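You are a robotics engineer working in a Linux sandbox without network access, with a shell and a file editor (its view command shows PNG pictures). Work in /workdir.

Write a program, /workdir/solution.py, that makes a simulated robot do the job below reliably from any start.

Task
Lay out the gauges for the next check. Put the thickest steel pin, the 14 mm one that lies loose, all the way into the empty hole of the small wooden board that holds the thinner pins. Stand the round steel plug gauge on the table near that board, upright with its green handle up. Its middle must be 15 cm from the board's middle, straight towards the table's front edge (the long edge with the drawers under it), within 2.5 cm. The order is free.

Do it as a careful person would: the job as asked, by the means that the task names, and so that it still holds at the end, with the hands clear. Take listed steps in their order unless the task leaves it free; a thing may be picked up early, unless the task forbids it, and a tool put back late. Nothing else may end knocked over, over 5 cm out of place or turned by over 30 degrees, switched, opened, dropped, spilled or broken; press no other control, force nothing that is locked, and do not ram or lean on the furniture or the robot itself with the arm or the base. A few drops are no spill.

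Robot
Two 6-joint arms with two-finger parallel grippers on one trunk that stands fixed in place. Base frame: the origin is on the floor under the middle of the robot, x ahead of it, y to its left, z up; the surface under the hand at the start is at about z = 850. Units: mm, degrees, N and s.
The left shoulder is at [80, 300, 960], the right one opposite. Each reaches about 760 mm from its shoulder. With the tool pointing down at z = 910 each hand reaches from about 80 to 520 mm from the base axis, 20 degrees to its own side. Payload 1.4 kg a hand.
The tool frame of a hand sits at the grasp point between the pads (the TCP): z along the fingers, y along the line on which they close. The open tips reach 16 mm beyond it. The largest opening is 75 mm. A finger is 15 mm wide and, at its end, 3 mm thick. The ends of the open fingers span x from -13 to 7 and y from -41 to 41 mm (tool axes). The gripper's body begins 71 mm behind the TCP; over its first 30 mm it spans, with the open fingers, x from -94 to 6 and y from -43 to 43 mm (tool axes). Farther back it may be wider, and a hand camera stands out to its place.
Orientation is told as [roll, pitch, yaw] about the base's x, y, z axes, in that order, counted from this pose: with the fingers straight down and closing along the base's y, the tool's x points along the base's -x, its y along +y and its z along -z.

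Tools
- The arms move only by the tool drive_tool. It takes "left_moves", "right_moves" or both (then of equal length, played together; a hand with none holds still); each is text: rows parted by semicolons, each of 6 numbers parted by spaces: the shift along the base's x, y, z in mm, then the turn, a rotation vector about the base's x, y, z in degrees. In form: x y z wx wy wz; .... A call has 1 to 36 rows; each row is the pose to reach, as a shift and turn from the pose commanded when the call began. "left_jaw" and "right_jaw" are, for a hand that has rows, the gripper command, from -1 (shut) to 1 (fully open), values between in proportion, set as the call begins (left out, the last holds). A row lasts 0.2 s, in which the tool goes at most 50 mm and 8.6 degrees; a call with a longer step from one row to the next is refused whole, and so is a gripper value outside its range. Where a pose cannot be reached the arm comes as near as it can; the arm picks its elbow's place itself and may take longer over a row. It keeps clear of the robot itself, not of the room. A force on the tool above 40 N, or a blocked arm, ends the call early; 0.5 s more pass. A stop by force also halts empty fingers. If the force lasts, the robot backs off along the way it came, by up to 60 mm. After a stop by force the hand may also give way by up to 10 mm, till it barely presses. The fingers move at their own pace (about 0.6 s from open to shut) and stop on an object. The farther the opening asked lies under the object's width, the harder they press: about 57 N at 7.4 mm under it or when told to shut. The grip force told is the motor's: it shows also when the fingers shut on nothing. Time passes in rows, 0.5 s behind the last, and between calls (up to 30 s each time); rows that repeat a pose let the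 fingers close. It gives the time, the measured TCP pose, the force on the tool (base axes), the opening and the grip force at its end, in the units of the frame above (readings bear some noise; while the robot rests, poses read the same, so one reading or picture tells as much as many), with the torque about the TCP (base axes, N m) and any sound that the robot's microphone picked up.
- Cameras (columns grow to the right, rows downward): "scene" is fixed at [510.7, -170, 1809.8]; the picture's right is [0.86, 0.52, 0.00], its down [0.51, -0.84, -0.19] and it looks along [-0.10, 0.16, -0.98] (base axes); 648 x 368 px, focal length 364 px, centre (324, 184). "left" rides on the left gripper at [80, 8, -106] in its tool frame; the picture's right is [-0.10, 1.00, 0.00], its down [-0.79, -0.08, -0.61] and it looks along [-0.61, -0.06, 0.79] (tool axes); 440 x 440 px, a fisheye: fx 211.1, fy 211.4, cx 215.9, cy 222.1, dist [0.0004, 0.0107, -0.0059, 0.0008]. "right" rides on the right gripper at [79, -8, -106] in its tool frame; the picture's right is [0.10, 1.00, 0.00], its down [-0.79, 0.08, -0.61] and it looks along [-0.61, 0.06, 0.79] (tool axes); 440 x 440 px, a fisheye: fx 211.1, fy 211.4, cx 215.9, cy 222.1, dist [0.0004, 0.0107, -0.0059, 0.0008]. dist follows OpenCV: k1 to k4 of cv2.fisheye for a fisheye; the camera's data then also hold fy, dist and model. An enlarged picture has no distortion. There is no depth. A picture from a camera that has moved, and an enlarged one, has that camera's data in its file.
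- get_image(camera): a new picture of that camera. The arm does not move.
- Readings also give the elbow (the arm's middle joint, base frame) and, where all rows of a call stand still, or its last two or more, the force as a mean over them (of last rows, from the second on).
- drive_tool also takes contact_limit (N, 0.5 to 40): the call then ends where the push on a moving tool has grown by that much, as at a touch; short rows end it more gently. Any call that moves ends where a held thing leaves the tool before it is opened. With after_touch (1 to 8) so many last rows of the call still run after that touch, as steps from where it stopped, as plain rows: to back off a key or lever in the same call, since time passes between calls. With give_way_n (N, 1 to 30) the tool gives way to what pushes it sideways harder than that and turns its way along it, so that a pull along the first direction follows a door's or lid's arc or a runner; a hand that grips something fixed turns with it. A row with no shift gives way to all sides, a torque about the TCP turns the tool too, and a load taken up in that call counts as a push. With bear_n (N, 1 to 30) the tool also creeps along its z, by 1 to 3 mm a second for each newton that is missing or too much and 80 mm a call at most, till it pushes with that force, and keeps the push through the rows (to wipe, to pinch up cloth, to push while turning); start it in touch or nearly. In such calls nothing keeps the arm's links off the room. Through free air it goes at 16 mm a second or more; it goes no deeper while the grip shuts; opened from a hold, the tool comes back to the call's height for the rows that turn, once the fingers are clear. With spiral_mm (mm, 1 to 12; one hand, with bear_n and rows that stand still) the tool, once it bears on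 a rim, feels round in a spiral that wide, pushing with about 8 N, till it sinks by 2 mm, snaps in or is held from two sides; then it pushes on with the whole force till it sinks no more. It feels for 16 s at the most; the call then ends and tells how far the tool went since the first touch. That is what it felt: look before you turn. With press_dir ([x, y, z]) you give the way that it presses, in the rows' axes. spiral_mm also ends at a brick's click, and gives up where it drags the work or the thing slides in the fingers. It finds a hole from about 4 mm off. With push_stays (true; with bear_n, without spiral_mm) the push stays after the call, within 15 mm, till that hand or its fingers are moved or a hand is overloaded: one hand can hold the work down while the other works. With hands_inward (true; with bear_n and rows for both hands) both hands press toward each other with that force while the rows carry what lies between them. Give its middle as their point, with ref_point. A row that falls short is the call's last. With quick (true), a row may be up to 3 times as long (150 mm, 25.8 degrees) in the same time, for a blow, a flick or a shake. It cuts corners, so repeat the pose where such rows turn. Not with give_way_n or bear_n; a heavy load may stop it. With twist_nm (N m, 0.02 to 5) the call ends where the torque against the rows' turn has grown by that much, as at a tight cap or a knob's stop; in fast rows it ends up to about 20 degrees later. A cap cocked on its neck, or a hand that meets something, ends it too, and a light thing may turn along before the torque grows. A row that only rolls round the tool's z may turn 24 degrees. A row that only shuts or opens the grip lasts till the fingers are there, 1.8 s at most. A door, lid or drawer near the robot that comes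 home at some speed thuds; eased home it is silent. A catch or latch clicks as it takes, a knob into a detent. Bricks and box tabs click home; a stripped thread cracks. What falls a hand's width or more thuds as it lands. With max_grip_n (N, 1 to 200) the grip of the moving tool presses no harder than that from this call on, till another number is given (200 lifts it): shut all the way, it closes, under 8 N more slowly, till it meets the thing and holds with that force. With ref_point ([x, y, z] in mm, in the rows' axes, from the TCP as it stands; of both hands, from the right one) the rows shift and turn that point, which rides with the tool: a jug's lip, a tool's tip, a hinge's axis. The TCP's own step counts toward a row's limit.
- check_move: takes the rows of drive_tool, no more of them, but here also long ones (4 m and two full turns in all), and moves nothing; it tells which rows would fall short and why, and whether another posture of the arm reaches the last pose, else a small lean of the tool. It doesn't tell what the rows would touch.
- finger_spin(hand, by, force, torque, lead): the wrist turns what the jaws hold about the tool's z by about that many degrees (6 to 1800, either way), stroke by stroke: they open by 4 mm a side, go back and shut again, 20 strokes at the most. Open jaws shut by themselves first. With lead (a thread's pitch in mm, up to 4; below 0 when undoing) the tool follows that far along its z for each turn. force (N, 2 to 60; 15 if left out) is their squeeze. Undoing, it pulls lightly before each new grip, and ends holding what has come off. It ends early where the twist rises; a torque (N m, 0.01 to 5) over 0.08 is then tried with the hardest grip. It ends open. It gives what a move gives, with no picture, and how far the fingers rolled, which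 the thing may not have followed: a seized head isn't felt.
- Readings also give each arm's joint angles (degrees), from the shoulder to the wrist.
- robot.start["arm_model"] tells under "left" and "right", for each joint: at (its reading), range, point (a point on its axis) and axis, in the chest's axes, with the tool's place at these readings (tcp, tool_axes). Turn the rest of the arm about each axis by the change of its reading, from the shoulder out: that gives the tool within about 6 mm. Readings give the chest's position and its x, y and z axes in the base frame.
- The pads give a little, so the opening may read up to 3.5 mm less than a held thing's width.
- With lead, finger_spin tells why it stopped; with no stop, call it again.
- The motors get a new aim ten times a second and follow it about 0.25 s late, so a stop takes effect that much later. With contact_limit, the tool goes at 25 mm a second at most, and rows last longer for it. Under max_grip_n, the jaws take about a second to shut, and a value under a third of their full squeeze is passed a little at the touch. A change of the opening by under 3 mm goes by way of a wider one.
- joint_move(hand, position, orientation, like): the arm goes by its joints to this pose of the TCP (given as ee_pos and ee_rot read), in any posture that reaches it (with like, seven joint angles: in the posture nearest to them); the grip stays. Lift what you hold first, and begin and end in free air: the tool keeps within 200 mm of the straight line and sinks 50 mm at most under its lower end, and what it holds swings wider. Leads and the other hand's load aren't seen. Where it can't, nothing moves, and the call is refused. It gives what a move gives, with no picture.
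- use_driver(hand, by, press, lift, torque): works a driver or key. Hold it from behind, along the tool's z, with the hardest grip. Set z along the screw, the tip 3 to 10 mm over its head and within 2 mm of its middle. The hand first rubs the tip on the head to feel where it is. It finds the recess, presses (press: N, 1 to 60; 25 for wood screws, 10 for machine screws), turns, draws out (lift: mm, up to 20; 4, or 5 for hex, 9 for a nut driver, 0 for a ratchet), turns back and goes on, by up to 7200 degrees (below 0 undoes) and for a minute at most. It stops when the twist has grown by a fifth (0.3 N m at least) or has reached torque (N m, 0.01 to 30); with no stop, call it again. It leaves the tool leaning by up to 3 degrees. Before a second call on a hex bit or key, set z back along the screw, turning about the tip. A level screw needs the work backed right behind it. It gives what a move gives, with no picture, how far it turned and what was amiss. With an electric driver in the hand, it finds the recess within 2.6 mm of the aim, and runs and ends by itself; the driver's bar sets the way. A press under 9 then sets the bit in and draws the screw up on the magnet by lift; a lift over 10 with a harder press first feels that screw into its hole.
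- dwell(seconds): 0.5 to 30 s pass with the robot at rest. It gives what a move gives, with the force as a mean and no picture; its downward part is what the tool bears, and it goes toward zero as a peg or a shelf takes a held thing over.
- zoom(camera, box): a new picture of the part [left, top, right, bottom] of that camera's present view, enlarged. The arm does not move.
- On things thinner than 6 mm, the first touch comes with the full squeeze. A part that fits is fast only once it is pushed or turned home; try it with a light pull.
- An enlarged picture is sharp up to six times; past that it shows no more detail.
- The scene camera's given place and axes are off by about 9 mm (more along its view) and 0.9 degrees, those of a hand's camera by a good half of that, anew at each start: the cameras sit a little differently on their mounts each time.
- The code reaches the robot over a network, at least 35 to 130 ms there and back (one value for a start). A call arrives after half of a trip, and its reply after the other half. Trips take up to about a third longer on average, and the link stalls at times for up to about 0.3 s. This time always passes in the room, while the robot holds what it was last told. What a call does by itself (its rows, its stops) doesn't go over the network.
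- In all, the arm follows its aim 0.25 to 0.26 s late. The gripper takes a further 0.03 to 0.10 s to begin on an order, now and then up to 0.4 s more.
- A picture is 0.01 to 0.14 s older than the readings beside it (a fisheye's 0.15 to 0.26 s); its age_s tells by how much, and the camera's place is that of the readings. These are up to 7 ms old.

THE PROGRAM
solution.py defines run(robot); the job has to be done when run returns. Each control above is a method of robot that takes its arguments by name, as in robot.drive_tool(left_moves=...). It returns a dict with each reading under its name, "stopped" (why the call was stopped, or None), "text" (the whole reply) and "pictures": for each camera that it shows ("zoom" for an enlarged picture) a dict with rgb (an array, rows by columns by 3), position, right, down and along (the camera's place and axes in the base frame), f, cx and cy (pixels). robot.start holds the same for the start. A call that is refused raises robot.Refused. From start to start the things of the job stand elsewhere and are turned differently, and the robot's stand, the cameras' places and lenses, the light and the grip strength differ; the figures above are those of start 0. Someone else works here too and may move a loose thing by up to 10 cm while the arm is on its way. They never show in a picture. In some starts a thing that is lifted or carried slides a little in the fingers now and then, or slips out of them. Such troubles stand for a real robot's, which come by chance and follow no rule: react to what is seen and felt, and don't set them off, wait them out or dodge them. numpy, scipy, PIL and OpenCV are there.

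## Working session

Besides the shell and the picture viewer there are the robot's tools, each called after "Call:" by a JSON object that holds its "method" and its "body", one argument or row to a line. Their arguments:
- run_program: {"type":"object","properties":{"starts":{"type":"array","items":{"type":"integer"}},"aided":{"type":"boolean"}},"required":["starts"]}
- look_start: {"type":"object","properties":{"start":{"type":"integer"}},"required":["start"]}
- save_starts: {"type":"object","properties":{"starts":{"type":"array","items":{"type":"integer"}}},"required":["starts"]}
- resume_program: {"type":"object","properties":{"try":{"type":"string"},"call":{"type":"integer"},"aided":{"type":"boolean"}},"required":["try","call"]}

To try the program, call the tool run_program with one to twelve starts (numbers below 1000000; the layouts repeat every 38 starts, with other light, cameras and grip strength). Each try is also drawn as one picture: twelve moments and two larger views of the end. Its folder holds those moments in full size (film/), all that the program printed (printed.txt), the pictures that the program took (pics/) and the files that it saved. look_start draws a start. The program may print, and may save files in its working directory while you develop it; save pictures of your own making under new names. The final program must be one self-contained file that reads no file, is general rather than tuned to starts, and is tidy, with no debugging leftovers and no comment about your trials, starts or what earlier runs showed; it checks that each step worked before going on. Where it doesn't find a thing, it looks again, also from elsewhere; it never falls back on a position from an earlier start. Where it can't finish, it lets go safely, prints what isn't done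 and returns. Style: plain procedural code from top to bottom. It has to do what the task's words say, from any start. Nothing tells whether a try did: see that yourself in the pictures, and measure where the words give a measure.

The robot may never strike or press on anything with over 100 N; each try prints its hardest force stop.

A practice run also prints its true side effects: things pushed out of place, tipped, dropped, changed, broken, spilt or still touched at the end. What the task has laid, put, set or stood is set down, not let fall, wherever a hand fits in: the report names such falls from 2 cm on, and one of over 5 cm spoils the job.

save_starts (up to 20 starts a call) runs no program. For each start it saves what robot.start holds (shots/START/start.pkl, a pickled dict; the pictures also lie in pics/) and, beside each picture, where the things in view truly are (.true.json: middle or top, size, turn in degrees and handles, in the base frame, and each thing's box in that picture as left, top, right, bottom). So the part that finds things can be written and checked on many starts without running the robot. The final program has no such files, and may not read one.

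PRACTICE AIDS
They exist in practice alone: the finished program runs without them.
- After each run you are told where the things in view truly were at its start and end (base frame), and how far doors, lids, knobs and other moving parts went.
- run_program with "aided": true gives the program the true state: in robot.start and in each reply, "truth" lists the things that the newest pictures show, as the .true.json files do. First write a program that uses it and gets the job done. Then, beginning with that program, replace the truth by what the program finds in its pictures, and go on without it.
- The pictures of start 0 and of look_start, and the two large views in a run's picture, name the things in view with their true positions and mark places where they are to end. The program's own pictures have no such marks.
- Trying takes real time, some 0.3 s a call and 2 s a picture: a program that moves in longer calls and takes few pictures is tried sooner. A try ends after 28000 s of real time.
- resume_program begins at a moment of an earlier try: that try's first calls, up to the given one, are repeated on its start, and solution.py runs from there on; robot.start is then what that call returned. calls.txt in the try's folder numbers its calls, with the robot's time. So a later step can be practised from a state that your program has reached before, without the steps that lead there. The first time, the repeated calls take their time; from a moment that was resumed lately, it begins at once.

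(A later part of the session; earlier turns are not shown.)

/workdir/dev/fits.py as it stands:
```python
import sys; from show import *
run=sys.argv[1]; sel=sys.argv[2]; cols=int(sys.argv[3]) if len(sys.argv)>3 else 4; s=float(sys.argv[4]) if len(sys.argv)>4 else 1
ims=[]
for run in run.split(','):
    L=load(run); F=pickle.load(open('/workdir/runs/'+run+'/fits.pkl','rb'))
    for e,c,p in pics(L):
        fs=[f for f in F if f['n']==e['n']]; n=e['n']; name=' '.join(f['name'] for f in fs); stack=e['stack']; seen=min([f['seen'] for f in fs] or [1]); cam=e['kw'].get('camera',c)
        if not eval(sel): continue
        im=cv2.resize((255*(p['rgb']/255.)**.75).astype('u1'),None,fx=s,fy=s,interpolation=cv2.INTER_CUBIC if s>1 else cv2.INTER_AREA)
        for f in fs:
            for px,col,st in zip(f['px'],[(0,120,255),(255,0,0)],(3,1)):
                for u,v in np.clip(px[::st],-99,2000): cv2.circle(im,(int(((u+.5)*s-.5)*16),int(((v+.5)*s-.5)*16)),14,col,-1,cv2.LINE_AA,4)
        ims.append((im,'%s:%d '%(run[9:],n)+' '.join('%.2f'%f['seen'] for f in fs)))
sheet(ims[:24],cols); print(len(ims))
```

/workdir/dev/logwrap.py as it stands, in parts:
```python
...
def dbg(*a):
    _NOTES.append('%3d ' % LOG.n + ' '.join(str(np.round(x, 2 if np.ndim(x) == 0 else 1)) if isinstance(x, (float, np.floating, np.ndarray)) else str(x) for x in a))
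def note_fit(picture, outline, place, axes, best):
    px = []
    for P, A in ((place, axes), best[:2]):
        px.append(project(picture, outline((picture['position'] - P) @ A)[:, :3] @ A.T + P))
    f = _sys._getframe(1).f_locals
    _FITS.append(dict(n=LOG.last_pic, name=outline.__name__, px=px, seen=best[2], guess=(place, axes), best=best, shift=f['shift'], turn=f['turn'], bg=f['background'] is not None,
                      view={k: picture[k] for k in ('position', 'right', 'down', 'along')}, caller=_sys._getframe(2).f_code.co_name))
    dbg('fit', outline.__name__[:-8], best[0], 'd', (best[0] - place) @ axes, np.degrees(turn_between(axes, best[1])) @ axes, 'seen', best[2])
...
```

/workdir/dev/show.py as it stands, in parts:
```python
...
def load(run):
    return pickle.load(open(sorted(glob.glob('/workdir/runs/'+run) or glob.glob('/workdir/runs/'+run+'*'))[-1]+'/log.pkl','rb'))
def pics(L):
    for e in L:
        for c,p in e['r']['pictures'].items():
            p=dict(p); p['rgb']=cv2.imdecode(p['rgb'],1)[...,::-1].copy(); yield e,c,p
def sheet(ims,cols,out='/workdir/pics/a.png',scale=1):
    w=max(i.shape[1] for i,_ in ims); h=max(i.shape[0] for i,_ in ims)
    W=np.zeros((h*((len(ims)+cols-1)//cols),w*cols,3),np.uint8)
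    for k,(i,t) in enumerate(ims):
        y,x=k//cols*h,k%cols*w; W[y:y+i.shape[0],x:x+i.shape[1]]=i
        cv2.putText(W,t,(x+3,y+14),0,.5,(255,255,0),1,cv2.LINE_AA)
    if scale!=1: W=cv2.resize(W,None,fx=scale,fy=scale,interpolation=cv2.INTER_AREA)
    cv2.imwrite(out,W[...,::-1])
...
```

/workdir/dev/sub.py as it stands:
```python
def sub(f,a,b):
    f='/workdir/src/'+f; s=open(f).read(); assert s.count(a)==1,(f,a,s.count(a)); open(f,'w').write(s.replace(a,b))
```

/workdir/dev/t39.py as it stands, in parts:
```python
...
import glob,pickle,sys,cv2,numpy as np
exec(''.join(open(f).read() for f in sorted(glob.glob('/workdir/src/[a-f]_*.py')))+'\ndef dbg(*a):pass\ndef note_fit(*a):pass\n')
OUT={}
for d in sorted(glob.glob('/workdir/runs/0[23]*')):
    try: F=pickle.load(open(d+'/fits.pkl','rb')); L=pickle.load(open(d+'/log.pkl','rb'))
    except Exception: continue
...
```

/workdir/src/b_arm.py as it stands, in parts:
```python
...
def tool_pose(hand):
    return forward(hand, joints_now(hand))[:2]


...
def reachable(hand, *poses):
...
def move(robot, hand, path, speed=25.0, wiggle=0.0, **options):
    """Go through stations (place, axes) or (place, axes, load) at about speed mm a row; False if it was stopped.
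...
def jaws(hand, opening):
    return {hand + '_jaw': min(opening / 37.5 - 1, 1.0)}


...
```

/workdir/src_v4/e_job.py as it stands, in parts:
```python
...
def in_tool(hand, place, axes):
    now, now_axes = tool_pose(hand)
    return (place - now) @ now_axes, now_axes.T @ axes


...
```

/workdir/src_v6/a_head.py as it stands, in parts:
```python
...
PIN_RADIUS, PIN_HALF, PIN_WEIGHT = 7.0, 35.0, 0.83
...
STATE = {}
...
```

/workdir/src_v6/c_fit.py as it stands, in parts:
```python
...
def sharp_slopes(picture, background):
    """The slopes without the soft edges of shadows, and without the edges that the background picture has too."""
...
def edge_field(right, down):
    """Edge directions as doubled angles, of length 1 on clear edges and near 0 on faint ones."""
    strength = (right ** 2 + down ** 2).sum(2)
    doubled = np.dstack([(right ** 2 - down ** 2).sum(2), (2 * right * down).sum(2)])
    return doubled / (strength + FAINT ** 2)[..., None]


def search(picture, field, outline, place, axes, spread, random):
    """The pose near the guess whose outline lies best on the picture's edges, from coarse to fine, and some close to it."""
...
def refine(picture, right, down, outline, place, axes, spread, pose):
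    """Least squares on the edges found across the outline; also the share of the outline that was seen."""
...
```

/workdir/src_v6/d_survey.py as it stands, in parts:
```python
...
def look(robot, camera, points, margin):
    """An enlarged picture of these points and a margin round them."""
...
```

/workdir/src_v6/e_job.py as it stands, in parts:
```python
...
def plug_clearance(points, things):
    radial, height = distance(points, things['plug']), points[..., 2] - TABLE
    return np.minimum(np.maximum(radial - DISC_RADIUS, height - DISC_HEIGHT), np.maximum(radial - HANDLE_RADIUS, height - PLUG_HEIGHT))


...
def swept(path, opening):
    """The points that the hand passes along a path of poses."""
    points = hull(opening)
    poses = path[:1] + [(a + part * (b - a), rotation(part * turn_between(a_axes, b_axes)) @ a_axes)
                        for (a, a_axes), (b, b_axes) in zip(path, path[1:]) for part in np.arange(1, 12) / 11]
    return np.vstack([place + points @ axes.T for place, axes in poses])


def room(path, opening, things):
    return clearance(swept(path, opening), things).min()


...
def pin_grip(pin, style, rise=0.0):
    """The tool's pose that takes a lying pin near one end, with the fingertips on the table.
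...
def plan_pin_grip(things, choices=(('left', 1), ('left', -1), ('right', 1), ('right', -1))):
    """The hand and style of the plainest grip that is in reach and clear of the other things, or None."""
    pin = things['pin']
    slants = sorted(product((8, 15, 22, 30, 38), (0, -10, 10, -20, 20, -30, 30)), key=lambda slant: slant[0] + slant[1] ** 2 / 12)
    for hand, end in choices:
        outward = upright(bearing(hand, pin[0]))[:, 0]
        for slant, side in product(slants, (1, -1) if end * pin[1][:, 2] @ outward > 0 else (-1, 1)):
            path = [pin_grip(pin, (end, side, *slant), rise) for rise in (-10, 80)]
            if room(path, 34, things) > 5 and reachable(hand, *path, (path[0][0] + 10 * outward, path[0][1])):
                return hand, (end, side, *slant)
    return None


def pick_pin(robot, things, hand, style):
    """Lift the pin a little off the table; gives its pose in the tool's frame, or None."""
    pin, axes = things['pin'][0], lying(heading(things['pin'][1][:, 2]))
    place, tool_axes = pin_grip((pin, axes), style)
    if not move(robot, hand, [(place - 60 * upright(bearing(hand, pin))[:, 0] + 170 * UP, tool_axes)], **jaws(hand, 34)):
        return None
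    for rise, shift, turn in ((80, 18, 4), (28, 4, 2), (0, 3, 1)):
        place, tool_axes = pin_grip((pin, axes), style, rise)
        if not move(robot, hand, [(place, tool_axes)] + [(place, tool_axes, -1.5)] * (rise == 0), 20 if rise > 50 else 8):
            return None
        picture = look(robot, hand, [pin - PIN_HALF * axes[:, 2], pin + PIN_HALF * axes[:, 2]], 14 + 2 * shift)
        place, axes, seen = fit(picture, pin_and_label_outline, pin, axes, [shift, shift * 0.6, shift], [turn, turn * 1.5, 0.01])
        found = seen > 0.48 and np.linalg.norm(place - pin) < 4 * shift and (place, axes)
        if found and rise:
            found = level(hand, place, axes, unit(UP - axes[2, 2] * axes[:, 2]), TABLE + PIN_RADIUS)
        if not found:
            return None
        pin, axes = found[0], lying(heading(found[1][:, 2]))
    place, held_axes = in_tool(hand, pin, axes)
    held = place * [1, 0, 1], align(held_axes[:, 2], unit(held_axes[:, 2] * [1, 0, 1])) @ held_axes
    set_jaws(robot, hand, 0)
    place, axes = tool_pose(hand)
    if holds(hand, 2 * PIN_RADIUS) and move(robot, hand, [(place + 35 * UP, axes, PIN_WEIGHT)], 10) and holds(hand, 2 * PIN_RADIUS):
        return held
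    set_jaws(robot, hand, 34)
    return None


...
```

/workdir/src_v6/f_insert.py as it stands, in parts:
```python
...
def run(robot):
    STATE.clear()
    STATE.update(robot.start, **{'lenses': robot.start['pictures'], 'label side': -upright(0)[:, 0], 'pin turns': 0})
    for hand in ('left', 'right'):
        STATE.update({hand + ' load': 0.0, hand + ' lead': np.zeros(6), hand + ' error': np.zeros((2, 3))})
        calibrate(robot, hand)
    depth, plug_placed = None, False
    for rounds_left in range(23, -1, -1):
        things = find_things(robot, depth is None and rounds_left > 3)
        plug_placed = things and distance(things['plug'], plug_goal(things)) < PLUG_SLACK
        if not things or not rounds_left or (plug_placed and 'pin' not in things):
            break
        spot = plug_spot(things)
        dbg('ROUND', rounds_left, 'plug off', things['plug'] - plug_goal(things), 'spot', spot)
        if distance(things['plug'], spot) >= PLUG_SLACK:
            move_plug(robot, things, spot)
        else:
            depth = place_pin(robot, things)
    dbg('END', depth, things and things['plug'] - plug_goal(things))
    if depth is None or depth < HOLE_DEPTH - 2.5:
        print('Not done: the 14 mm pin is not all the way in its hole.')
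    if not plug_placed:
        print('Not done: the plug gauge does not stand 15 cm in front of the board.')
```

```bash
cd /workdir; cat > dev/t42.py <<'E'
import glob,re,numpy as np,collections
S=collections.defaultdict(list)
for f in glob.glob('/workdir/runs/02[6-9]*/notes.txt')+glob.glob('/workdir/runs/03*/notes.txt'):
    N=open(f).read().split('\n')
    for a,b in zip(N,N[1:]):
        if ' move ' in a and re.search(r' fit (pin|plug)\w* ',b) and 'pin_top' not in b:
            z=float(re.search(r'\[(.*?)\]',a).group(1).split()[2]); m=np.array(re.search(r'miss \[(.*?)\]',a).group(1).split(),float)
            S[b.split()[2][:3],a.split()[2],int(z//25*25)].append((np.linalg.norm(m),m[2],f[14:28]))
for k in sorted(S):
    v=sorted(S[k]); print(k,len(v),'med %.1f'%v[len(v)//2][0],['%.0f(%.0f)%s'%x for x in v[-3:]])
E
python3 dev/t42.py
```

```text
('pin', 'left', 850) 98 med 1.3 ['8(-8)033_start2060/', '8(8)029_start3/not', '58(-37)033_start2071/']
('pin', 'left', 875) 101 med 2.2 ['8(8)029_start25/no', '11(7)029_start3/not', '14(-14)033_start2071/']
('pin', 'left', 925) 121 med 1.9 ['5(-1)032_start2047/', '5(-5)030_start0/not', '5(-5)028_start34/no']
('pin', 'left', 1075) 33 med 2.8 ['6(-5)028_start34/no', '6(-6)033_start2071/', '11(-11)027_start11/no']
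('plu', 'right', 950) 53 med 1.7 ['4(3)027_start11/no', '5(-4)027_start7/not', '5(-4)029_start3/not']
('plu', 'right', 975) 57 med 1.7 ['4(3)028_start0/not', '4(-3)029_start3/not', '6(6)027_start11/no']
('plu', 'right', 1025) 87 med 2.4 ['5(3)027_start11/no', '5(3)029_start25/no', '6(-1)033_start2063/']
```

```bash
cd /workdir/dev; cat > /tmp/e.py <<'E'
from sub import sub
sub('e_job.py',"""(0, -10, 10, -20, 20, -30, 30)), key=lambda slant: slant[0] + slant[1] ** 2 / 12)""","""(0, -10, 10, -20, 20)), key=lambda slant: slant[0] + slant[1] ** 2 / 5)""")
sub('e_job.py',"""            if room(path, 34, things) > 5 and reachable(hand, *path, (path[0][0] + 10 * outward, path[0][1])):
""","""            if (room(path, 34, things) > STATE['berth'] and plug_clearance(swept(path, 34), things).min() > STATE['berth'] + 12
                    and reachable(hand, *path, (path[0][0] + 10 * outward, path[0][1]))):
""")
sub('e_job.py',"""            return None
        picture = look(robot, hand, [pin - PIN_HALF""","""            return None
        if tool_pose(hand)[0][2] > place[2] + 11:
            STATE['berth'] += 5
            dbg('STOPPED', 'blocked')
            return None
        picture = look(robot, hand, [pin - PIN_HALF""")
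sub('e_job.py',"""    place, held_axes = in_tool(hand, pin, axes)
""","""    # A leaning hand has to follow its lower fingertip down as the fingers close.
    move(robot, hand, [pin_grip((pin, axes), style, -abs(style[3]) / 4)], 2, **jaws(hand, 19))
    place, held_axes = in_tool(hand, pin, axes)
""")
sub('f_insert.py',"""'pin turns': 0})""","""'pin turns': 0, 'berth': 5})""")
E
PYTHONPATH=. python3 /tmp/e.py
cat > x8.py <<'E'

def experiment(robot):
    g = globals(); real = plan_pin_grip; done = []
    def pg(things, *a):
        r = real(things, *a)
        if r and _sys._getframe(1).f_code.co_name == 'place_pin' and len(done) < 3:
            k = int(robot.start['left_ee_pos'][0] * 10)
            for lean in (20, -20, 10, -10)[k % 4:] + (20, -20):
                style = r[1][:3] + (lean,); path = [pin_grip(things['pin'], style, rise) for rise in (-10, 80)]
                if room(path, 34, things) > 17 and reachable('left', *path):
                    done.append(1); return r[0], style
        return r
    g.update(plan_pin_grip=pg)
    _main(robot)
_main = run
E
cd ..; dev/build.sh dev/x8.py
```

```text
1124 solution.py
```

Call:
{"method": "run_program", "body": {
  "starts": [2063,11,3,2071,2060],
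  "aided": true
}}

```text
start 2063: the program ran to its end; ended at 169 s after 107 calls; force stops 0; side effects: none; picture: runs/034_start2063/film.png
truly, at the start (base frame, mm): pin gauge middle [385.0, 100.0, 857.0], turned -90.0 degrees; 14 mm hole top [580.0, -84.0, 858.0], turned -90.0 degrees; plug gauge middle [447.0, -268.0, 912.0], turned -97.0 degrees; loading table top [640.0, 221.0, 850.0], turned -90.0 degrees; tool holder middle [330.0, -555.0, 937.0], turned -90.0 degrees; right table drawer middle [432.0, -110.0, 726.0], slid to 0.0 (shut 0.0, open 320.0); tool holder rack middle [435.0, -555.0, 881.0], turned 0.0 degrees; left table drawer middle [432.0, 540.0, 726.0], slid to 0.0 (shut 0.0, open 320.0); tool holder middle [470.0, -555.0, 945.0], turned -90.0 degrees; pin gauge middle [580.0, 44.0, 893.0], turned -90.0 degrees; pin gauge middle [580.0, 12.0, 893.0], turned -90.0 degrees; tool holder middle [540.0, -555.0, 949.0], turned -90.0 degrees; pin gauge middle [580.0, -20.0, 893.0], turned -90.0 degrees; pin gauge block middle [580.0, -20.0, 865.0], turned -90.0 degrees; pin gauge middle [580.0, -52.0, 893.0], turned -90.0 degrees; parts tray middle [687.0, 575.0, 867.0], turned -90.0 degrees
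truly, at the end (base frame, mm): pin gauge middle [575.0, -87.0, 893.0], turned -27.0 degrees; 14 mm hole top [575.0, -87.0, 858.0], turned -92.0 degrees; plug gauge middle [422.0, -24.0, 912.0], turned -69.0 degrees; loading table top [640.0, 221.0, 850.0], turned -90.0 degrees; tool holder middle [330.0, -555.0, 937.0], turned -90.0 degrees; tool holder middle [470.0, -555.0, 945.0], turned -90.0 degrees; tool holder rack middle [435.0, -555.0, 881.0], turned 0.0 degrees; tool holder middle [540.0, -555.0, 949.0], turned -90.0 degrees
truly, parts that move: right table drawer slides from 0 (shut) to 320 (open) mm: 0 at the start, 0 to 0 on the way, 0 at the end; left table drawer slides from 0 (shut) to 320 (open) mm: 0 at the start, 0 to 0 on the way, 0 at the end

start 11: the program ran to its end; ended at 148 s after 92 calls; force stops 0; side effects: none; picture: runs/034_start11/film.png
truly, at the start (base frame, mm): pin gauge middle [385.0, 100.0, 857.0], turned -90.0 degrees; 14 mm hole top [580.0, -84.0, 858.0], turned -90.0 degrees; plug gauge middle [447.0, -268.0, 912.0], turned -97.0 degrees; loading table top [640.0, 221.0, 850.0], turned -90.0 degrees; tool holder middle [330.0, -555.0, 937.0], turned -90.0 degrees; right table drawer middle [432.0, -110.0, 726.0], slid to 0.0 (shut 0.0, open 320.0); tool holder rack middle [435.0, -555.0, 881.0], turned 0.0 degrees; left table drawer middle [432.0, 540.0, 726.0], slid to 0.0 (shut 0.0, open 320.0); tool holder middle [470.0, -555.0, 945.0], turned -90.0 degrees; pin gauge middle [580.0, 44.0, 893.0], turned -90.0 degrees; pin gauge middle [580.0, 12.0, 893.0], turned -90.0 degrees; tool holder middle [540.0, -555.0, 949.0], turned -90.0 degrees; pin gauge middle [580.0, -20.0, 893.0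], turned -90.0 degrees; pin gauge block middle [580.0, -20.0, 865.0], turned -90.0 degrees; pin gauge middle [580.0, -52.0, 893.0], turned -90.0 degrees; parts tray middle [687.0, 575.0, 867.0], turned -90.0 degrees
truly, at the end (base frame, mm): pin gauge middle [574.0, -86.0, 893.0], turned -32.0 degrees; 14 mm hole top [574.0, -86.0, 858.0], turned -92.0 degrees; plug gauge middle [427.0, -25.0, 912.0], turned -72.0 degrees; loading table top [640.0, 221.0, 850.0], turned -90.0 degrees; tool holder middle [330.0, -555.0, 937.0], turned -90.0 degrees; tool holder middle [470.0, -555.0, 945.0], turned -90.0 degrees; tool holder rack middle [435.0, -555.0, 881.0], turned 0.0 degrees; tool holder middle [540.0, -555.0, 949.0], turned -90.0 degrees
truly, parts that move: right table drawer slides from 0 (shut) to 320 (open) mm: 0 at the start, 0 to 0 on the way, 0 at the end; left table drawer slides from 0 (shut) to 320 (open) mm: 0 at the start, 0 to 0 on the way, 0 at the end

start 3: the program ran to its end; ended at 160 s after 94 calls; force stops 0; side effects: none; picture: runs/034_start3/film.png
truly, at the start (base frame, mm): pin gauge middle [435.0, 200.0, 857.0], turned -90.0 degrees; 14 mm hole top [630.0, 16.0, 858.0], turned -90.0 degrees; plug gauge middle [540.0, -11.0, 912.0], turned 6.0 degrees; loading table top [690.0, 321.0, 850.0], turned -90.0 degrees; tool holder middle [380.0, -455.0, 937.0], turned -90.0 degrees; tool holder rack middle [485.0, -455.0, 881.0], turned 0.0 degrees; tool holder middle [520.0, -455.0, 945.0], turned -90.0 degrees; tool holder middle [590.0, -455.0, 949.0], turned -90.0 degrees; pin gauge middle [630.0, 144.0, 893.0], turned -90.0 degrees; pin gauge middle [630.0, 112.0, 893.0], turned -90.0 degrees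; pin gauge middle [630.0, 80.0, 893.0], turned -90.0 degrees; pin gauge block middle [630.0, 80.0, 865.0], turned -90.0 degrees; pin gauge middle [630.0, 48.0, 893.0], turned -90.0 degrees; right table drawer middle [482.0, -10.0, 726.0], slid to 0.0 (shut 0.0, open 320.0); left table drawer middle [482.0, 640.0, 726.0], slid to 0.0 (shut 0.0, open 320.0); bronze sleeve middle [825.0, -300.0, 877.0], turned -70.0 degrees
truly, at the end (base frame, mm): pin gauge middle [626.0, 14.0, 893.0], turned 3.0 degrees; 14 mm hole top [626.0, 14.0, 858.0], turned -91.0 degrees; plug gauge middle [478.0, 80.0, 912.0], turned 17.0 degrees; loading table top [690.0, 321.0, 850.0], turned -90.0 degrees; tool holder middle [380.0, -455.0, 937.0], turned -90.0 degrees; tool holder middle [520.0, -455.0, 945.0], turned -90.0 degrees; tool holder rack middle [485.0, -455.0, 881.0], turned 0.0 degrees; tool holder middle [590.0, -455.0, 949.0], turned -90.0 degrees
truly, parts that move: right table drawer slides from 0 (shut) to 320 (open) mm: 0 at the start, 0 to 0 on the way, 0 at the end; left table drawer slides from 0 (shut) to 320 (open) mm: 0 at the start, 0 to 0 on the way, 0 at the end

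start 2071: the program ran to its end; ended at 251 s after 139 calls; force stops 0; side effects: none; picture: runs/034_start2071/film.png
truly, at the start (base frame, mm): pin gauge middle [385.0, 150.0, 857.0], turned -90.0 degrees; 14 mm hole top [580.0, -34.0, 858.0], turned -90.0 degrees; plug gauge middle [486.0, -129.0, 912.0], turned 136.0 degrees; loading table top [640.0, 271.0, 850.0], turned -90.0 degrees; tool holder rack middle [435.0, -505.0, 881.0], turned 0.0 degrees; tool holder middle [470.0, -505.0, 945.0], turned -90.0 degrees; tool holder middle [540.0, -505.0, 949.0], turned -90.0 degrees; pin gauge middle [580.0, 94.0, 893.0], turned -90.0 degrees; right table drawer middle [432.0, -60.0, 726.0], slid to 0.0 (shut 0.0, open 320.0); pin gauge middle [580.0, 62.0, 893.0], turned -90.0 degrees; pin gauge middle [580.0, 30.0, 893.0], turned -90.0 degrees; pin gauge block middle [580.0, 30.0, 865.0], turned -90.0 degrees; left table drawer middle [432.0, 590.0, 726.0], slid to 0.0 (shut 0.0, open 320.0); pin gauge middle [580.0, -2.0, 893.0], turned -90.0 degrees; bronze sleeve middle [775.0, -350.0, 877.0], turned -70.0 degrees; bronze sleeve middle [780.0, -260.0, 877.0], turned -90.0 degrees
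truly, at the end (base frame, mm): pin gauge middle [574.0, -36.0, 893.0], turned -75.0 degrees; 14 mm hole top [574.0, -36.0, 858.0], turned -92.0 degrees; plug gauge middle [435.0, 35.0, 912.0], turned 153.0 degrees; loading table top [640.0, 271.0, 850.0], turned -90.0 degrees; tool holder middle [330.0, -505.0, 937.0], turned -90.0 degrees; tool holder middle [470.0, -505.0, 945.0], turned -90.0 degrees; tool holder rack middle [435.0, -505.0, 881.0], turned 0.0 degrees; tool holder middle [540.0, -505.0, 949.0], turned -90.0 degrees; pin gauge middle [579.0, 92.0, 893.0], turned -92.0 degrees; left table drawer middle [432.0, 590.0, 726.0], slid to 0.0 (shut 0.0, open 320.0)
truly, parts that move: right table drawer slides from 0 (shut) to 320 (open) mm: 0 at the start, 0 to 0 on the way, 0 at the end; left table drawer slides from 0 (shut) to 320 (open) mm: 0 at the start, 0 to 0 on the way, 0 at the end; cycle start button slides from 0 (shut) to 4 (open) mm: -0 at the start, -0 to -0 on the way, -0 at the end

start 2060: the program ran to its end; ended at 310 s after 191 calls; force stops 0; side effects: none; picture: runs/034_start2060/film.png
truly, at the start (base frame, mm): pin gauge middle [435.0, 150.0, 857.0], turned -90.0 degrees; 14 mm hole top [630.0, -34.0, 858.0], turned -90.0 degrees; plug gauge middle [483.0, -191.0, 912.0], turned -81.0 degrees; loading table top [690.0, 271.0, 850.0], turned -90.0 degrees; tool holder middle [380.0, -505.0, 937.0], turned -90.0 degrees; tool holder rack middle [485.0, -505.0, 881.0], turned 0.0 degrees; tool holder middle [520.0, -505.0, 945.0], turned -90.0 degrees; tool holder middle [590.0, -505.0, 949.0], turned -90.0 degrees; right table drawer middle [482.0, -60.0, 726.0], slid to 0.0 (shut 0.0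, open 320.0); pin gauge middle [630.0, 94.0, 893.0], turned -90.0 degrees; pin gauge middle [630.0, 62.0, 893.0], turned -90.0 degrees; left table drawer middle [482.0, 590.0, 726.0], slid to 0.0 (shut 0.0, open 320.0); pin gauge middle [630.0, 30.0, 893.0], turned -90.0 degrees; pin gauge block middle [630.0, 30.0, 865.0], turned -90.0 degrees; pin gauge middle [630.0, -2.0, 893.0], turned -90.0 degrees; bronze sleeve middle [825.0, -350.0, 877.0], turned -70.0 degrees
truly, at the end (base frame, mm): pin gauge middle [630.0, -34.0, 893.0], turned 161.0 degrees; 14 mm hole top [630.0, -34.0, 858.0], turned -90.0 degrees; plug gauge middle [483.0, 33.0, 912.0], turned -77.0 degrees; loading table top [690.0, 271.0, 850.0], turned -90.0 degrees; tool holder middle [380.0, -505.0, 937.0], turned -90.0 degrees; tool holder middle [520.0, -505.0, 945.0], turned -90.0 degrees; tool holder rack middle [485.0, -505.0, 881.0], turned 0.0 degrees; tool holder middle [590.0, -505.0, 949.0], turned -90.0 degrees
truly, parts that move: right table drawer slides from 0 (shut) to 320 (open) mm: 0 at the start, 0 to 0 on the way, 0 at the end; left table drawer slides from 0 (shut) to 320 (open) mm: 0 at the start, 0 to 0 on the way, 0 at the end
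```

```bash
cd /workdir; python3 dev/digest.py "034*"; python3 dev/t41.py | tail -8; grep -h "level\|TRUE\|move right" runs/034_start2063/notes.txt | cut -c1-170 | head -30
```

```text
== 034_start3 calibra: 86-91 confirm:board_and_hole 88-98 confirm:plug 5-84 confirm:pin 96-96 move_pl:plug 77-79 pick_pi:pin_and_label 75-82 hand_ov:pin_top 71-82 see_pin:pin 76-76 see_boa:board_and_hole 81-92 see_pin:pin_and_label 70-71 see_pin:pin_top 70-78 see_boa:board 83-83
    L0.06 R11[ 60 -89 -0] L0.01 R31[-2 1 -1] grip('left',(1,-1,8,-10)) o44 o23 o1 Ldown 0.02 t-67,0,78 t3,7,15 t4,-0,0 t-4,0,-4 t-6,0,-16 t-4,1,-19 t-0,-0,-22 END 22.3 [ 0.3  3.3 -0.6] held [16.9 -1.2 15.2] TILT 0
== 034_start11 calibra: 94-95 confirm:board_and_hole 80-95 confirm:plug 78-82 confirm:pin 99-99 move_pl:plug 76-79 pick_pi:pin_and_label 68-79 hand_ov:pin_top 80-85 see_pin:pin 78-78 see_boa:board_and_hole 87-92 see_pin:pin_and_label 72-74 see_pin:pin_top 72-87 see_boa:board 78-78
    L-0.03 R11[ 16 -245  -3] L0.04 R30[-3 -4 -1] grip('left',(1,-1,8,20)) o53 o29 o2 Ldown 0.02 t-32,4,78 t2,-2,14 t5,2,-1 t-4,1,-2 t-6,2,-12 t-6,1,-24 t-1,-0,-22 END 21.94 [ 0.2 -2.8 -1.5] held [17.6  0.2 13.7] TILT 0
== 034_start2060 calibra: 93-93 confirm:board_and_hole 84-98 confirm:plug 76-83 confirm:pin 22-99 move_pl:plug 66-79 pick_pi:pin_and_label 59-90 hand_ov:pin_top 55-62 see_pin:pin 79-79 see_boa:board_and_hole 81-83 see_pin:pin_and_label 54-60 see_pin:pin_top 57-59 see_boa:board 68-68
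    L-0.01 R11[  4 -220  -2] L0.01 R30[-25 52 -1] !!41 STOPPED stopped in row 15 (right hand): the held thing left the tool; the commanded pose is L0.01 R49[-11  28 -1] L-0.01 R68[ 3  2 -0] grip('left',(1,-1,8,20)) L-0.57 R88[ 3  2 -0] grip('left',(1,-1,8,20)) !!102 STOPPED stopped in row 13 (left hand): the held thing left the tool; the commanded pose is L-0.69 R109[ 3  2 -0] grip('left',(1,-1,15,20)) !!122 STOPPED stopped in row 10 (left hand): the held thing left the tool; the commanded pose is L-0.66 R129[ 3  2 -0] grip('left',(1,-1,15,0)) o53 o27 o2 Ldown 0.03 t-32,11,85 t5,2,14 t4,-0,-1 t-3,2,-3 t-5,1,-10 t-1,1,-14 t0,-0,-23 END 22.76 [ 3.1  2.4 -0.7] held [31.5 -0.5 17.9] TILT 0
== 034_start2063 calibra: 93-94 confirm:board_and_hole 24-60 confirm:plug 3-64 confirm:pin 81-81 move_pl:plug 75-85 pick_pi:pin_and_label 77-82 hand_ov:pin_top 69-85 see_pin:pin 73-73 see_boa:board_and_hole 81-89 see_pin:pin_and_label 63-70 see_pin:pin_top 65-74 see_boa:board 66-66
    L0.01 R13[ 21 -246  -3] L0.02 R34[-3 -6 -2] grip('left',(1,-1,8,10)) o50 o29 o3 o4 o3 o1 Ldown 0.02 t-56,-2,80 t0,-5,13 t5,2,-2 t-4,1,-3 t-6,2,-12 t-6,-0,-24 t-2,-0,-22 END 22.13 [-0.5 -3.9 -2.6] held [16.4 -0.1 13.7] TILT 0
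== 034_start2071 calibra: 91-95 confirm:board_and_hole 7-79 confirm:plug 61-70 confirm:pin 78-81 move_pl:plug 76-78 pick_pi:pin_and_label 67-83 hand_ov:pin_top 46-82 see_pin:pin 85-85 see_boa:board_and_hole 80-88 see_pin:pin_and_label 67-75 see_pin:pin_top 68-78 see_boa:board 95-95
    L0.01 R11[ 53 -161  3] L0.03 R30[0 5 2] grip('left',(1,-1,8,20)) o61 o13 o6 o3 o2 !!66 LAY left [406.  200.  868.8] L0.01 R76[0 5 2] grip('left',(1,-1,8,20)) o48 o27 o1 Ldown 0.02 t-49,-8,75 t6,-2,15 t3,-0,-1 t-4,-0,-4 t-8,-1,-16 t-5,-1,-23 t-2,-0,-22 END 22.05 [4.8 4.  2.7] held [22.4  0.2 12.6] TILT 0
032_start2052 plug 1/2 (8,0):ok (30,0):ok (22,10):ok (15,0):ok
033_start2060 plug 0/1 (8,30):miss0 (15,-30):ok (8,0):ok
033_start2071 plug 3/6 (8,30):ok (15,-30):SLIP (8,-10):SLIP (8,-10):SLIP (15,0):miss6 (8,10):SLIP (8,0):ok
034_start2060 plug 1/3 (8,20):SLIP (8,20):ok (15,20):SLIP (15,0):ok
0 calm 41 / 44 troubled 35 / 43
10 calm 2 / 2 troubled 2 / 5
20 calm 3 / 3 troubled 1 / 3
30 calm 1 / 2 troubled 1 / 2
  6 move right [ 300. -370. 1090.] miss [ 1.5 -0.5  0.2] [ 0.1 -0.2 -0.8]
  7 TRUE pin [385.0, 100.0, 857.0] yaw -90.0 tilt 90; plug [447.0, -268.0, 912.0] yaw -97.0 tilt 0
 14 move right [ 366.3 -277.4 1028.7] miss [-0.9  2.3  3.2] [-0.1 -0.   1.3]
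 16 level right [ 0.   0.  -3.9] [ 9.5 -0.5  0.5]
 17 move right [ 412.3 -272.9  980. ] miss [-0.7  0.8  1.5] [ 0.1 -0.2 -0.3]
 19 level right [ 0.   0.  -1.5] [10.3 -0.3  0.3]
 20 move right [ 448.9 -268.8  952. ] miss [2.5 0.2 7. ] [ 0.4 -0.7 -0.5]
 22 level right [ 0.   0.  -2.3] [10.1 -0.3  0.2]
 24 move right [428.6 -20.  952. ] miss [4.8 1.1 6.3] [ 0.9 -0.9 -0.3]
 26 move right [387.9 -49.4 982.7] miss [-1.3 -2.3 -0.9] [-0.4  0.6  0.1]
 27 move right [ 300. -370. 1090.] miss [-0.5  1.7 -0. ] [-0.1 -0.1  0. ]
 28 TRUE pin [385.0, 100.0, 857.0] yaw -90.0 tilt 90; plug [422.0, -24.0, 912.0] yaw -69.0 tilt 0
 38 level left [ 0.   0.  -1.7] [ 0.7 -0.4  0.1]
 41 level left [ 0.   0.  -2.5] [ 0.9 -0.5  0.2]
 50 move right [ 440.   90. 1045.] miss [0.8 0.8 1.8] [ 0.4 -0.3  0.3]
 55 TRUE pin [449.0, 127.0, 980.0] yaw -7.0 tilt 34; plug [422.0, -24.0, 912.0] yaw -69.0 tilt 0; board [580.0, -20.0, 865.0] yaw -90.0 tilt 0
 58 TRUE pin [444.0, 110.0, 993.0] yaw -6.0 tilt 32; plug [422.0, -24.0, 912.0] yaw -69.0 tilt 0; board [580.0, -20.0, 865.0] yaw -90.0 tilt 0
 61 TRUE pin [442.0, 98.0, 1021.0] yaw -6.0 tilt 31; plug [422.0, -24.0, 912.0] yaw -69.0 tilt 0; board [580.0, -20.0, 865.0] yaw -90.0 tilt 0
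 64 TRUE pin [442.0, 99.0, 1025.0] yaw -6.0 tilt 31; plug [422.0, -24.0, 912.0] yaw -69.0 tilt 0; board [580.0, -20.0, 865.0] yaw -90.0 tilt 0
 67 TRUE pin [442.0, 101.0, 1025.0] yaw -5.0 tilt 31; plug [422.0, -24.0, 912.0] yaw -69.0 tilt 0; board [580.0, -20.0, 865.0] yaw -90.0 tilt 0
 70 TRUE pin [442.0, 102.0, 1023.0] yaw -6.0 tilt 32; plug [422.0, -24.0, 912.0] yaw -69.0 tilt 0; board [580.0, -20.0, 865.0] yaw -90.0 tilt 0
 79 move right [ 495.2 -120.4 1076.9] miss [-0.4 -0.4  8.2] [ 0.7 -1.5  0.3]
 80 move right [ 523.  -109.  1021.9] miss [2.  3.5 1.7] [ 0.4 -0.6  0.4]
 82 TRUE pin [525.0, -110.0, 995.0] yaw -28.0 tilt 8; plug [422.0, -24.0, 912.0] yaw -69.0 tilt 0; board [580.0, -20.0, 865.0] yaw -90.0 tilt 0
 82 level right [ 0.   0.  -6.4] [ 9.8 -0.1 -0.3]
 85 move right [575.2 -88.6 950.3] miss [0.3 1.6 0.5] [0.3 0.  0.5]
 87 TRUE pin [579.0, -89.0, 928.0] yaw -28.0 tilt 7; plug [422.0, -24.0, 912.0] yaw -69.0 tilt 0; board [580.0, -20.0, 865.0] yaw -90.0 tilt 0
 87 level right [ 0.   0.  -5.8] [ 9.8 -0.  -0.5]
 90 move right [571.5 -86.7 935.9] miss [ 0.1 -2.   1.5] [-0.  -0.2 -0.2]
 91 move right [567.7 -88.2 936.4] miss [-1.3 -1.3  2.1] [-0.5 -0.2 -0.6]
```

```bash
cd /workdir; awk '$1>=44 && $1<=70' runs/034_start2071/notes.txt | cut -c1-200; cd dev; python3 fits.py 034_start2071 "'hand_over' in stack and n<66" 6 0.7
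```

```text
 45 move left [434.6 249.6 994.7] miss [-0.5 -0.7 -1.9] [-1.4 -0.4 -0.4]
 46 move right [ 440.  150. 1045.] miss [1.2 0.2 0.9] [ 0.3  0.1 -0. ]
 49 move left [445.5 215.6 965.7] miss [ 0.2  1.5 -1.1] [0.4 0.1 0.2]
 51 fit pin_top [454.1 211.7 986.9] d [ 5.5 20.7 -3.7] [-3.4 -0.3  0. ] seen 0.75
 51 TRUE pin [445.0, 190.0, 981.0] yaw -8.0 tilt 33; plug [435.0, 35.0, 912.0] yaw 153.0 tilt 0; board [580.0, 30.0, 865.0] yaw -90.0 tilt 0
 51 offset [ 19.4   6.5 -57.3] [3.8 0.  0.4]
 52 move left [435.6 182.3 983.3] miss [-0.6  2.4 -2.6] [1.2 0.3 0.5]
 54 fit pin_top [ 442.4  171.8 1013. ] d [-1.6 -0.6  8.6] [ 0.  -0.3 -0. ] seen 0.47
 54 TRUE pin [436.0, 155.0, 997.0] yaw -9.0 tilt 36; plug [435.0, 35.0, 912.0] yaw 153.0 tilt 0; board [580.0, 30.0, 865.0] yaw -90.0 tilt 0
 54 offset [ -1.5   0.3 -13.1] [1.2 0.7 0.6]
 55 move left [435.8 174.1 997.7] miss [-1.2 -0.5 -2.1] [0.1 0.6 0.2]
 57 fit pin_top [ 443.9  160.2 1026.8] d [ 1.5 -4.2  3. ] [ 0.7  0.5 -0. ] seen 0.53
 57 TRUE pin [436.0, 149.0, 1010.0] yaw -8.0 tilt 37; plug [435.0, 35.0, 912.0] yaw 153.0 tilt 0; board [580.0, 30.0, 865.0] yaw -90.0 tilt 0
 57 offset [-1.7 -3.7  4.4] [-1.  -0.  -0.1]
 58 move left [435.  179.3 997.5] miss [-0.1 -0.4  2.6] [-0.3 -0.7 -0.4]
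 60 fit pin_top [ 442.6  164.9 1022. ] d [-0.3 -1.   0.6] [ 0.1 -0.1 -0. ] seen 0.51
 60 TRUE pin [435.0, 153.0, 1006.0] yaw -8.0 tilt 37; plug [435.0, 35.0, 912.0] yaw 153.0 tilt 0; board [580.0, 30.0, 865.0] yaw -90.0 tilt 0
 60 offset [-1.9 -1.5 -1.9] [-0.4 -0.6 -0.4]
 61 move left [435.4 180.6 997.6] miss [-0.8 -0.4 -1.9] [-0.   0.1 -0. ]
 63 fit pin_top [ 442.2  166.1 1027.2] d [-0.9 -0.3  0.1] [ 0.1  0.  -0. ] seen 0.5
 63 TRUE pin [435.0, 155.0, 1011.0] yaw -8.0 tilt 36; plug [435.0, 35.0, 912.0] yaw 153.0 tilt 0; board [580.0, 30.0, 865.0] yaw -90.0 tilt 0
 63 offset [0.9 0.8 1.6] [-0.1  0.1  0. ]
 64 jaws right 9.9
 65 jaws right 39.5
 66 move right [ 300. -370. 1090.] miss [-0.1 -1.8  3.4] [-0.1 -0.6 -0.5]
 66 LAY left [406.  200.  868.8]
 67 move left [406.  200.  898.8] miss [-1.5 -0.2 -2.5] [ 0.3 -0.3  0.1]
 68 move left [406.  200.  856.8] miss [ 1.7  0.7 -9.8] [-0.1 -0.4  0.4]
 69 jaws left 33.8
 70 move left [406.  200.  938.8] miss [ 1.2  0.4 10.7] [ 0.1 -1.1  0. ]
6
```

View /workdir/pics/a.png

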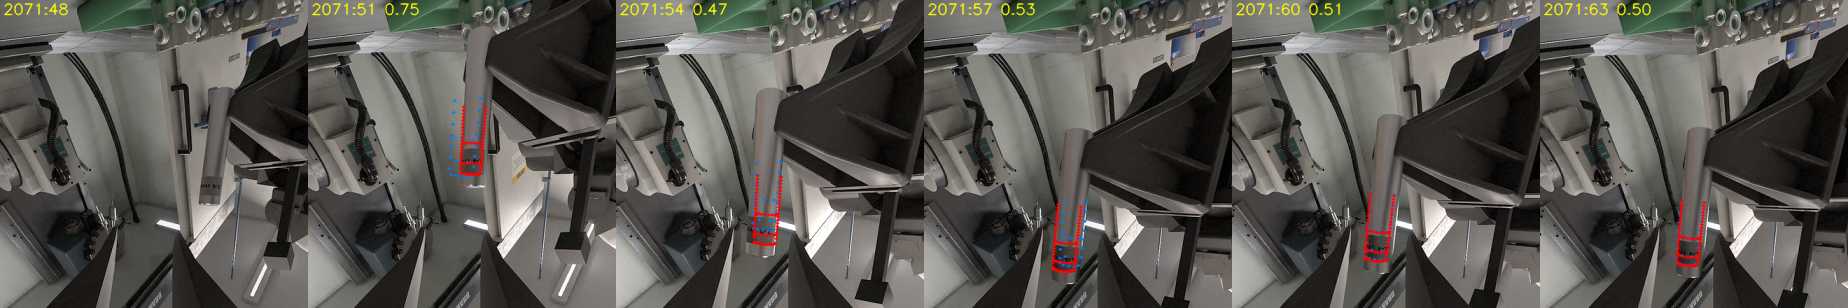

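```bash
cd /workdir/dev; cat > t43.py <<'E'
import sys; from show import *
run=sys.argv[1]; ns=list(map(int,sys.argv[2].split(','))); L=load(run); F=pickle.load(open('/workdir/runs/'+run+'/fits.pkl','rb')); ims=[]
for e,c,p in pics(L):
    if e['n'] not in ns: continue
    f=[f for f in F if f['n']==e['n']][0]; c=f['px'][1].mean(0); s=2
    for draw in (0,1):
        im=cv2.resize((255*(p['rgb']/255.)**.7).astype('u1'),None,fx=s,fy=s,interpolation=cv2.INTER_CUBIC)
        if draw:
            for px,col in zip(f['px'],[(0,120,255),(255,0,0)]):
                for u,v in px: cv2.circle(im,(int(((u+.5)*s-.5)*16),int(((v+.5)*s-.5)*16)),18,col,-1,cv2.LINE_AA,4)
        im=cv2.getRectSubPix(im,(220,380),(float(c[0]*s),float(c[1]*s))); ims.append((im,'%d %.2f'%(e['n'],f['seen'])))
sheet(ims,8)
E
python3 t43.py 034_start2071 51,54,57,63
```

```text
(no output)
```

View /workdir/pics/a.png

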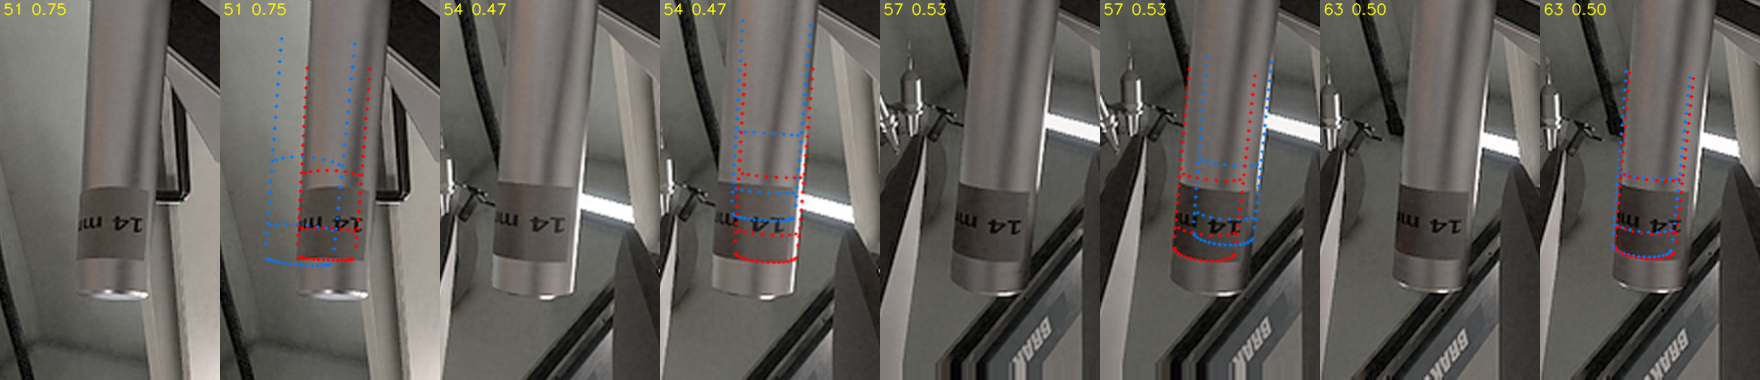

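```bash
cd /workdir/dev; cat show.py | head -30; cat > t44.py <<'E'
# collect the fits of recent runs as a benchmark
import glob,pickle,numpy as np,cv2
B=[]
for d in sorted(glob.glob('/workdir/runs/03[0-9]*')+glob.glob('/workdir/runs/029*')):
    try: F=pickle.load(open(d+'/fits.pkl','rb')); L=pickle.load(open(d+'/log.pkl','rb'))
    except Exception: continue
    by={e['n']:e for e in L}; fn={f['n'] for f in F}
    for f in F:
        if f['caller']!='hand_over': continue
        n=f['n']; m=max(e['n'] for e in L if e['n']<n and e['name']=='zoom' and e['n'] not in fn)
        B.append(dict(run=d[14:],n=n,pic={**by[n]['r']['pictures']['zoom'],**f['view']},bg=by[m]['r']['pictures']['zoom'],**{k:f[k] for k in('guess','best','shift','turn','seen')}))
pickle.dump(B,open('/tmp/ho.pkl','wb')); print(len(B),sum(b['shift'][0]==14 for b in B))
E
python3 t44.py; cat > t45.py <<'E'
import glob,pickle,sys,cv2,time,numpy as np
exec(''.join(open(f).read() for f in sorted(glob.glob('/workdir/src/[a-f]_*.py')))+'\ndef dbg(*a):pass\ndef note_fit(*a):pass\n')
np.set_printoptions(precision=1,suppress=True,linewidth=200)
B=pickle.load(open('/tmp/ho.pkl','rb'))
def dec(p): return {**p,'rgb':cv2.imdecode(p['rgb'],1)[...,::-1].copy()}
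for b in B:
    if b['shift'][0]!=14: continue
    pic,bg=dec(b['pic']),dec(b['bg']); place,axes=b['guess']; spread=np.r_[b['shift'],np.radians(b['turn'])]; random=np.random.default_rng(1)
    t=time.time(); right,down=sharp_slopes(pic,bg); field=edge_field(right,down); R=[]
    for k in range(8):
        R.append(max((refine(pic,right,down,pin_top_outline,place,axes,spread,p) for p in search(pic,field,pin_top_outline,place,axes,spread,random)),key=lambda r:r[2]))
    best=max(R,key=lambda r:r[2]); d=[np.linalg.norm(r[0]-best[0]) for r in R]
    print(b['run'],b['n'],'%.2f'%b['seen'],'off %.0f'%np.linalg.norm(b['best'][0]-best[0]),'best %.2f'%best[2],(best[0]-place)@axes,'hits',sum(x<4 for x in d),'wrong',['%.2f'%r[2] for r,x in zip(R,d) if x>=4][:3],'%.1fs'%(time.time()-t),flush=True)
E
timeout 550 python3 t45.py
```

```text
import sys,pickle,cv2,numpy as np,glob
def load(run):
    return pickle.load(open(sorted(glob.glob('/workdir/runs/'+run) or glob.glob('/workdir/runs/'+run+'*'))[-1]+'/log.pkl','rb'))
def pics(L):
    for e in L:
        for c,p in e['r']['pictures'].items():
            p=dict(p); p['rgb']=cv2.imdecode(p['rgb'],1)[...,::-1].copy(); yield e,c,p
def sheet(ims,cols,out='/workdir/pics/a.png',scale=1):
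    w=max(i.shape[1] for i,_ in ims); h=max(i.shape[0] for i,_ in ims)
    W=np.zeros((h*((len(ims)+cols-1)//cols),w*cols,3),np.uint8)
    for k,(i,t) in enumerate(ims):
        y,x=k//cols*h,k%cols*w; W[y:y+i.shape[0],x:x+i.shape[1]]=i
        cv2.putText(W,t,(x+3,y+14),0,.5,(255,255,0),1,cv2.LINE_AA)
    if scale!=1: W=cv2.resize(W,None,fx=scale,fy=scale,interpolation=cv2.INTER_AREA)
    cv2.imwrite(out,W[...,::-1])
if __name__=='__main__':
    L=load(sys.argv[1]); cols=int(sys.argv[2]); sel=sys.argv[3]
    ims=[(p['rgb'],'%d %s'%(e['n'],e['kw'].get('camera',c))) for e,c,p in pics(L) if eval(sel,dict(n=e['n'],cam=e['kw'].get('camera',c),name=e['name'],tag=e['tag'],stack=e['stack']))]
    sheet(ims,cols,scale=float(sys.argv[4]) if len(sys.argv)>4 else 1); print(len(ims))
115 30
029_start11 60 0.91 off 0 best 0.73 [-21.4  18.2  -5. ] hits 8 wrong [] 1.3s
029_start11 109 0.76 off 0 best 0.60 [-19.2  20.9  -3. ] hits 8 wrong [] 1.1s
029_start20 105 0.84 off 0 best 0.67 [-8.8  1.7  4.7] hits 8 wrong [] 1.2s
029_start20 262 0.79 off 34 best 0.60 [-0.5  0.5  8.6] hits 5 wrong ['0.57', '0.56', '0.56'] 1.1s
029_start20 303 0.78 off 0 best 0.62 [-6.6  1.1 10.3] hits 8 wrong [] 1.1s
029_start25 162 0.93 off 1 best 0.85 [ 15.8 -10.5   5.1] hits 8 wrong [] 1.2s
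029_start3 69 0.76 off 3 best 0.60 [-17.2   7.8   0. ] hits 8 wrong [] 1.2s
030_start0 70 0.73 off 4 best 0.58 [ 2.2 12.8 11.8] hits 8 wrong [] 1.2s
030_start0 115 0.74 off 15 best 0.61 [ 9.1 13.6 -2.8] hits 1 wrong ['0.59', '0.58', '0.59'] 1.2s
030_start20 70 0.83 off 0 best 0.67 [-6.4  5.9  6.8] hits 8 wrong [] 1.2s
030_start20 117 0.77 off 1 best 0.63 [-8.1  7.3  5.5] hits 8 wrong [] 1.2s
030_start3 49 0.90 off 0 best 0.71 [-5.6  1.3 12.2] hits 8 wrong [] 1.2s
030_start3 99 0.83 off 0 best 0.67 [-8.7 -1.8  9.2] hits 8 wrong [] 1.2s
031_start2003 88 0.85 off 0 best 0.78 [1.2 1.9 7.6] hits 8 wrong [] 1.2s
031_start2011 62 0.83 off 0 best 0.79 [-5.2 -3.4  3. ] hits 8 wrong [] 1.2s
031_start2022 57 0.79 off 12 best 0.72 [2.  2.3 6.1] hits 8 wrong [] 1.2s
031_start2029 129 0.87 off 1 best 0.77 [11.8 -1.9 -3.2] hits 8 wrong [] 1.2s
031_start2047 50 0.83 off 9 best 0.84 [23.6 33.4 -2.5] hits 1 wrong ['0.77', '0.77', '0.77'] 1.2s
031_start2047 95 0.86 off 4 best 0.81 [-1.6 13.   8.2] hits 8 wrong [] 1.2s
032_start20 177 0.81 off 0 best 0.81 [-5.9  5.3  9.7] hits 8 wrong [] 1.2s
032_start2047 114 0.74 off 39 best 0.76 [26.2 35.5 -2.5] hits 1 wrong ['0.74', '0.74', '0.74'] 1.2s
032_start2052 131 0.78 off 0 best 0.78 [-1.6  8.4  7.6] hits 8 wrong [] 1.2s
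033_start2060 105 0.76 off 2 best 0.83 [4.4 4.8 7.6] hits 8 wrong [] 1.2s
033_start2071 266 0.68 off 0 best 0.68 [-7.8 -1.4  2.5] hits 8 wrong [] 1.2s
034_start11 51 0.80 off 0 best 0.80 [ 4.7  4.4 -0.1] hits 8 wrong [] 1.2s
034_start2060 150 0.55 off 0 best 0.55 [ 3.5 -1.3  2. ] hits 8 wrong [] 1.2s
034_start2063 55 0.79 off 2 best 0.80 [ 0.6  2.8 -0.7] hits 8 wrong [] 1.2s
034_start2071 51 0.75 off 31 best 0.72 [-9.2 -4.7  6.9] hits 8 wrong [] 1.2s
034_start2071 97 0.82 off 1 best 0.87 [-7.3 -5.   8.1] hits 8 wrong [] 1.2s
034_start3 52 0.72 off 0 best 0.72 [-1.6  1.   9.4] hits 8 wrong [] 1.2s
```

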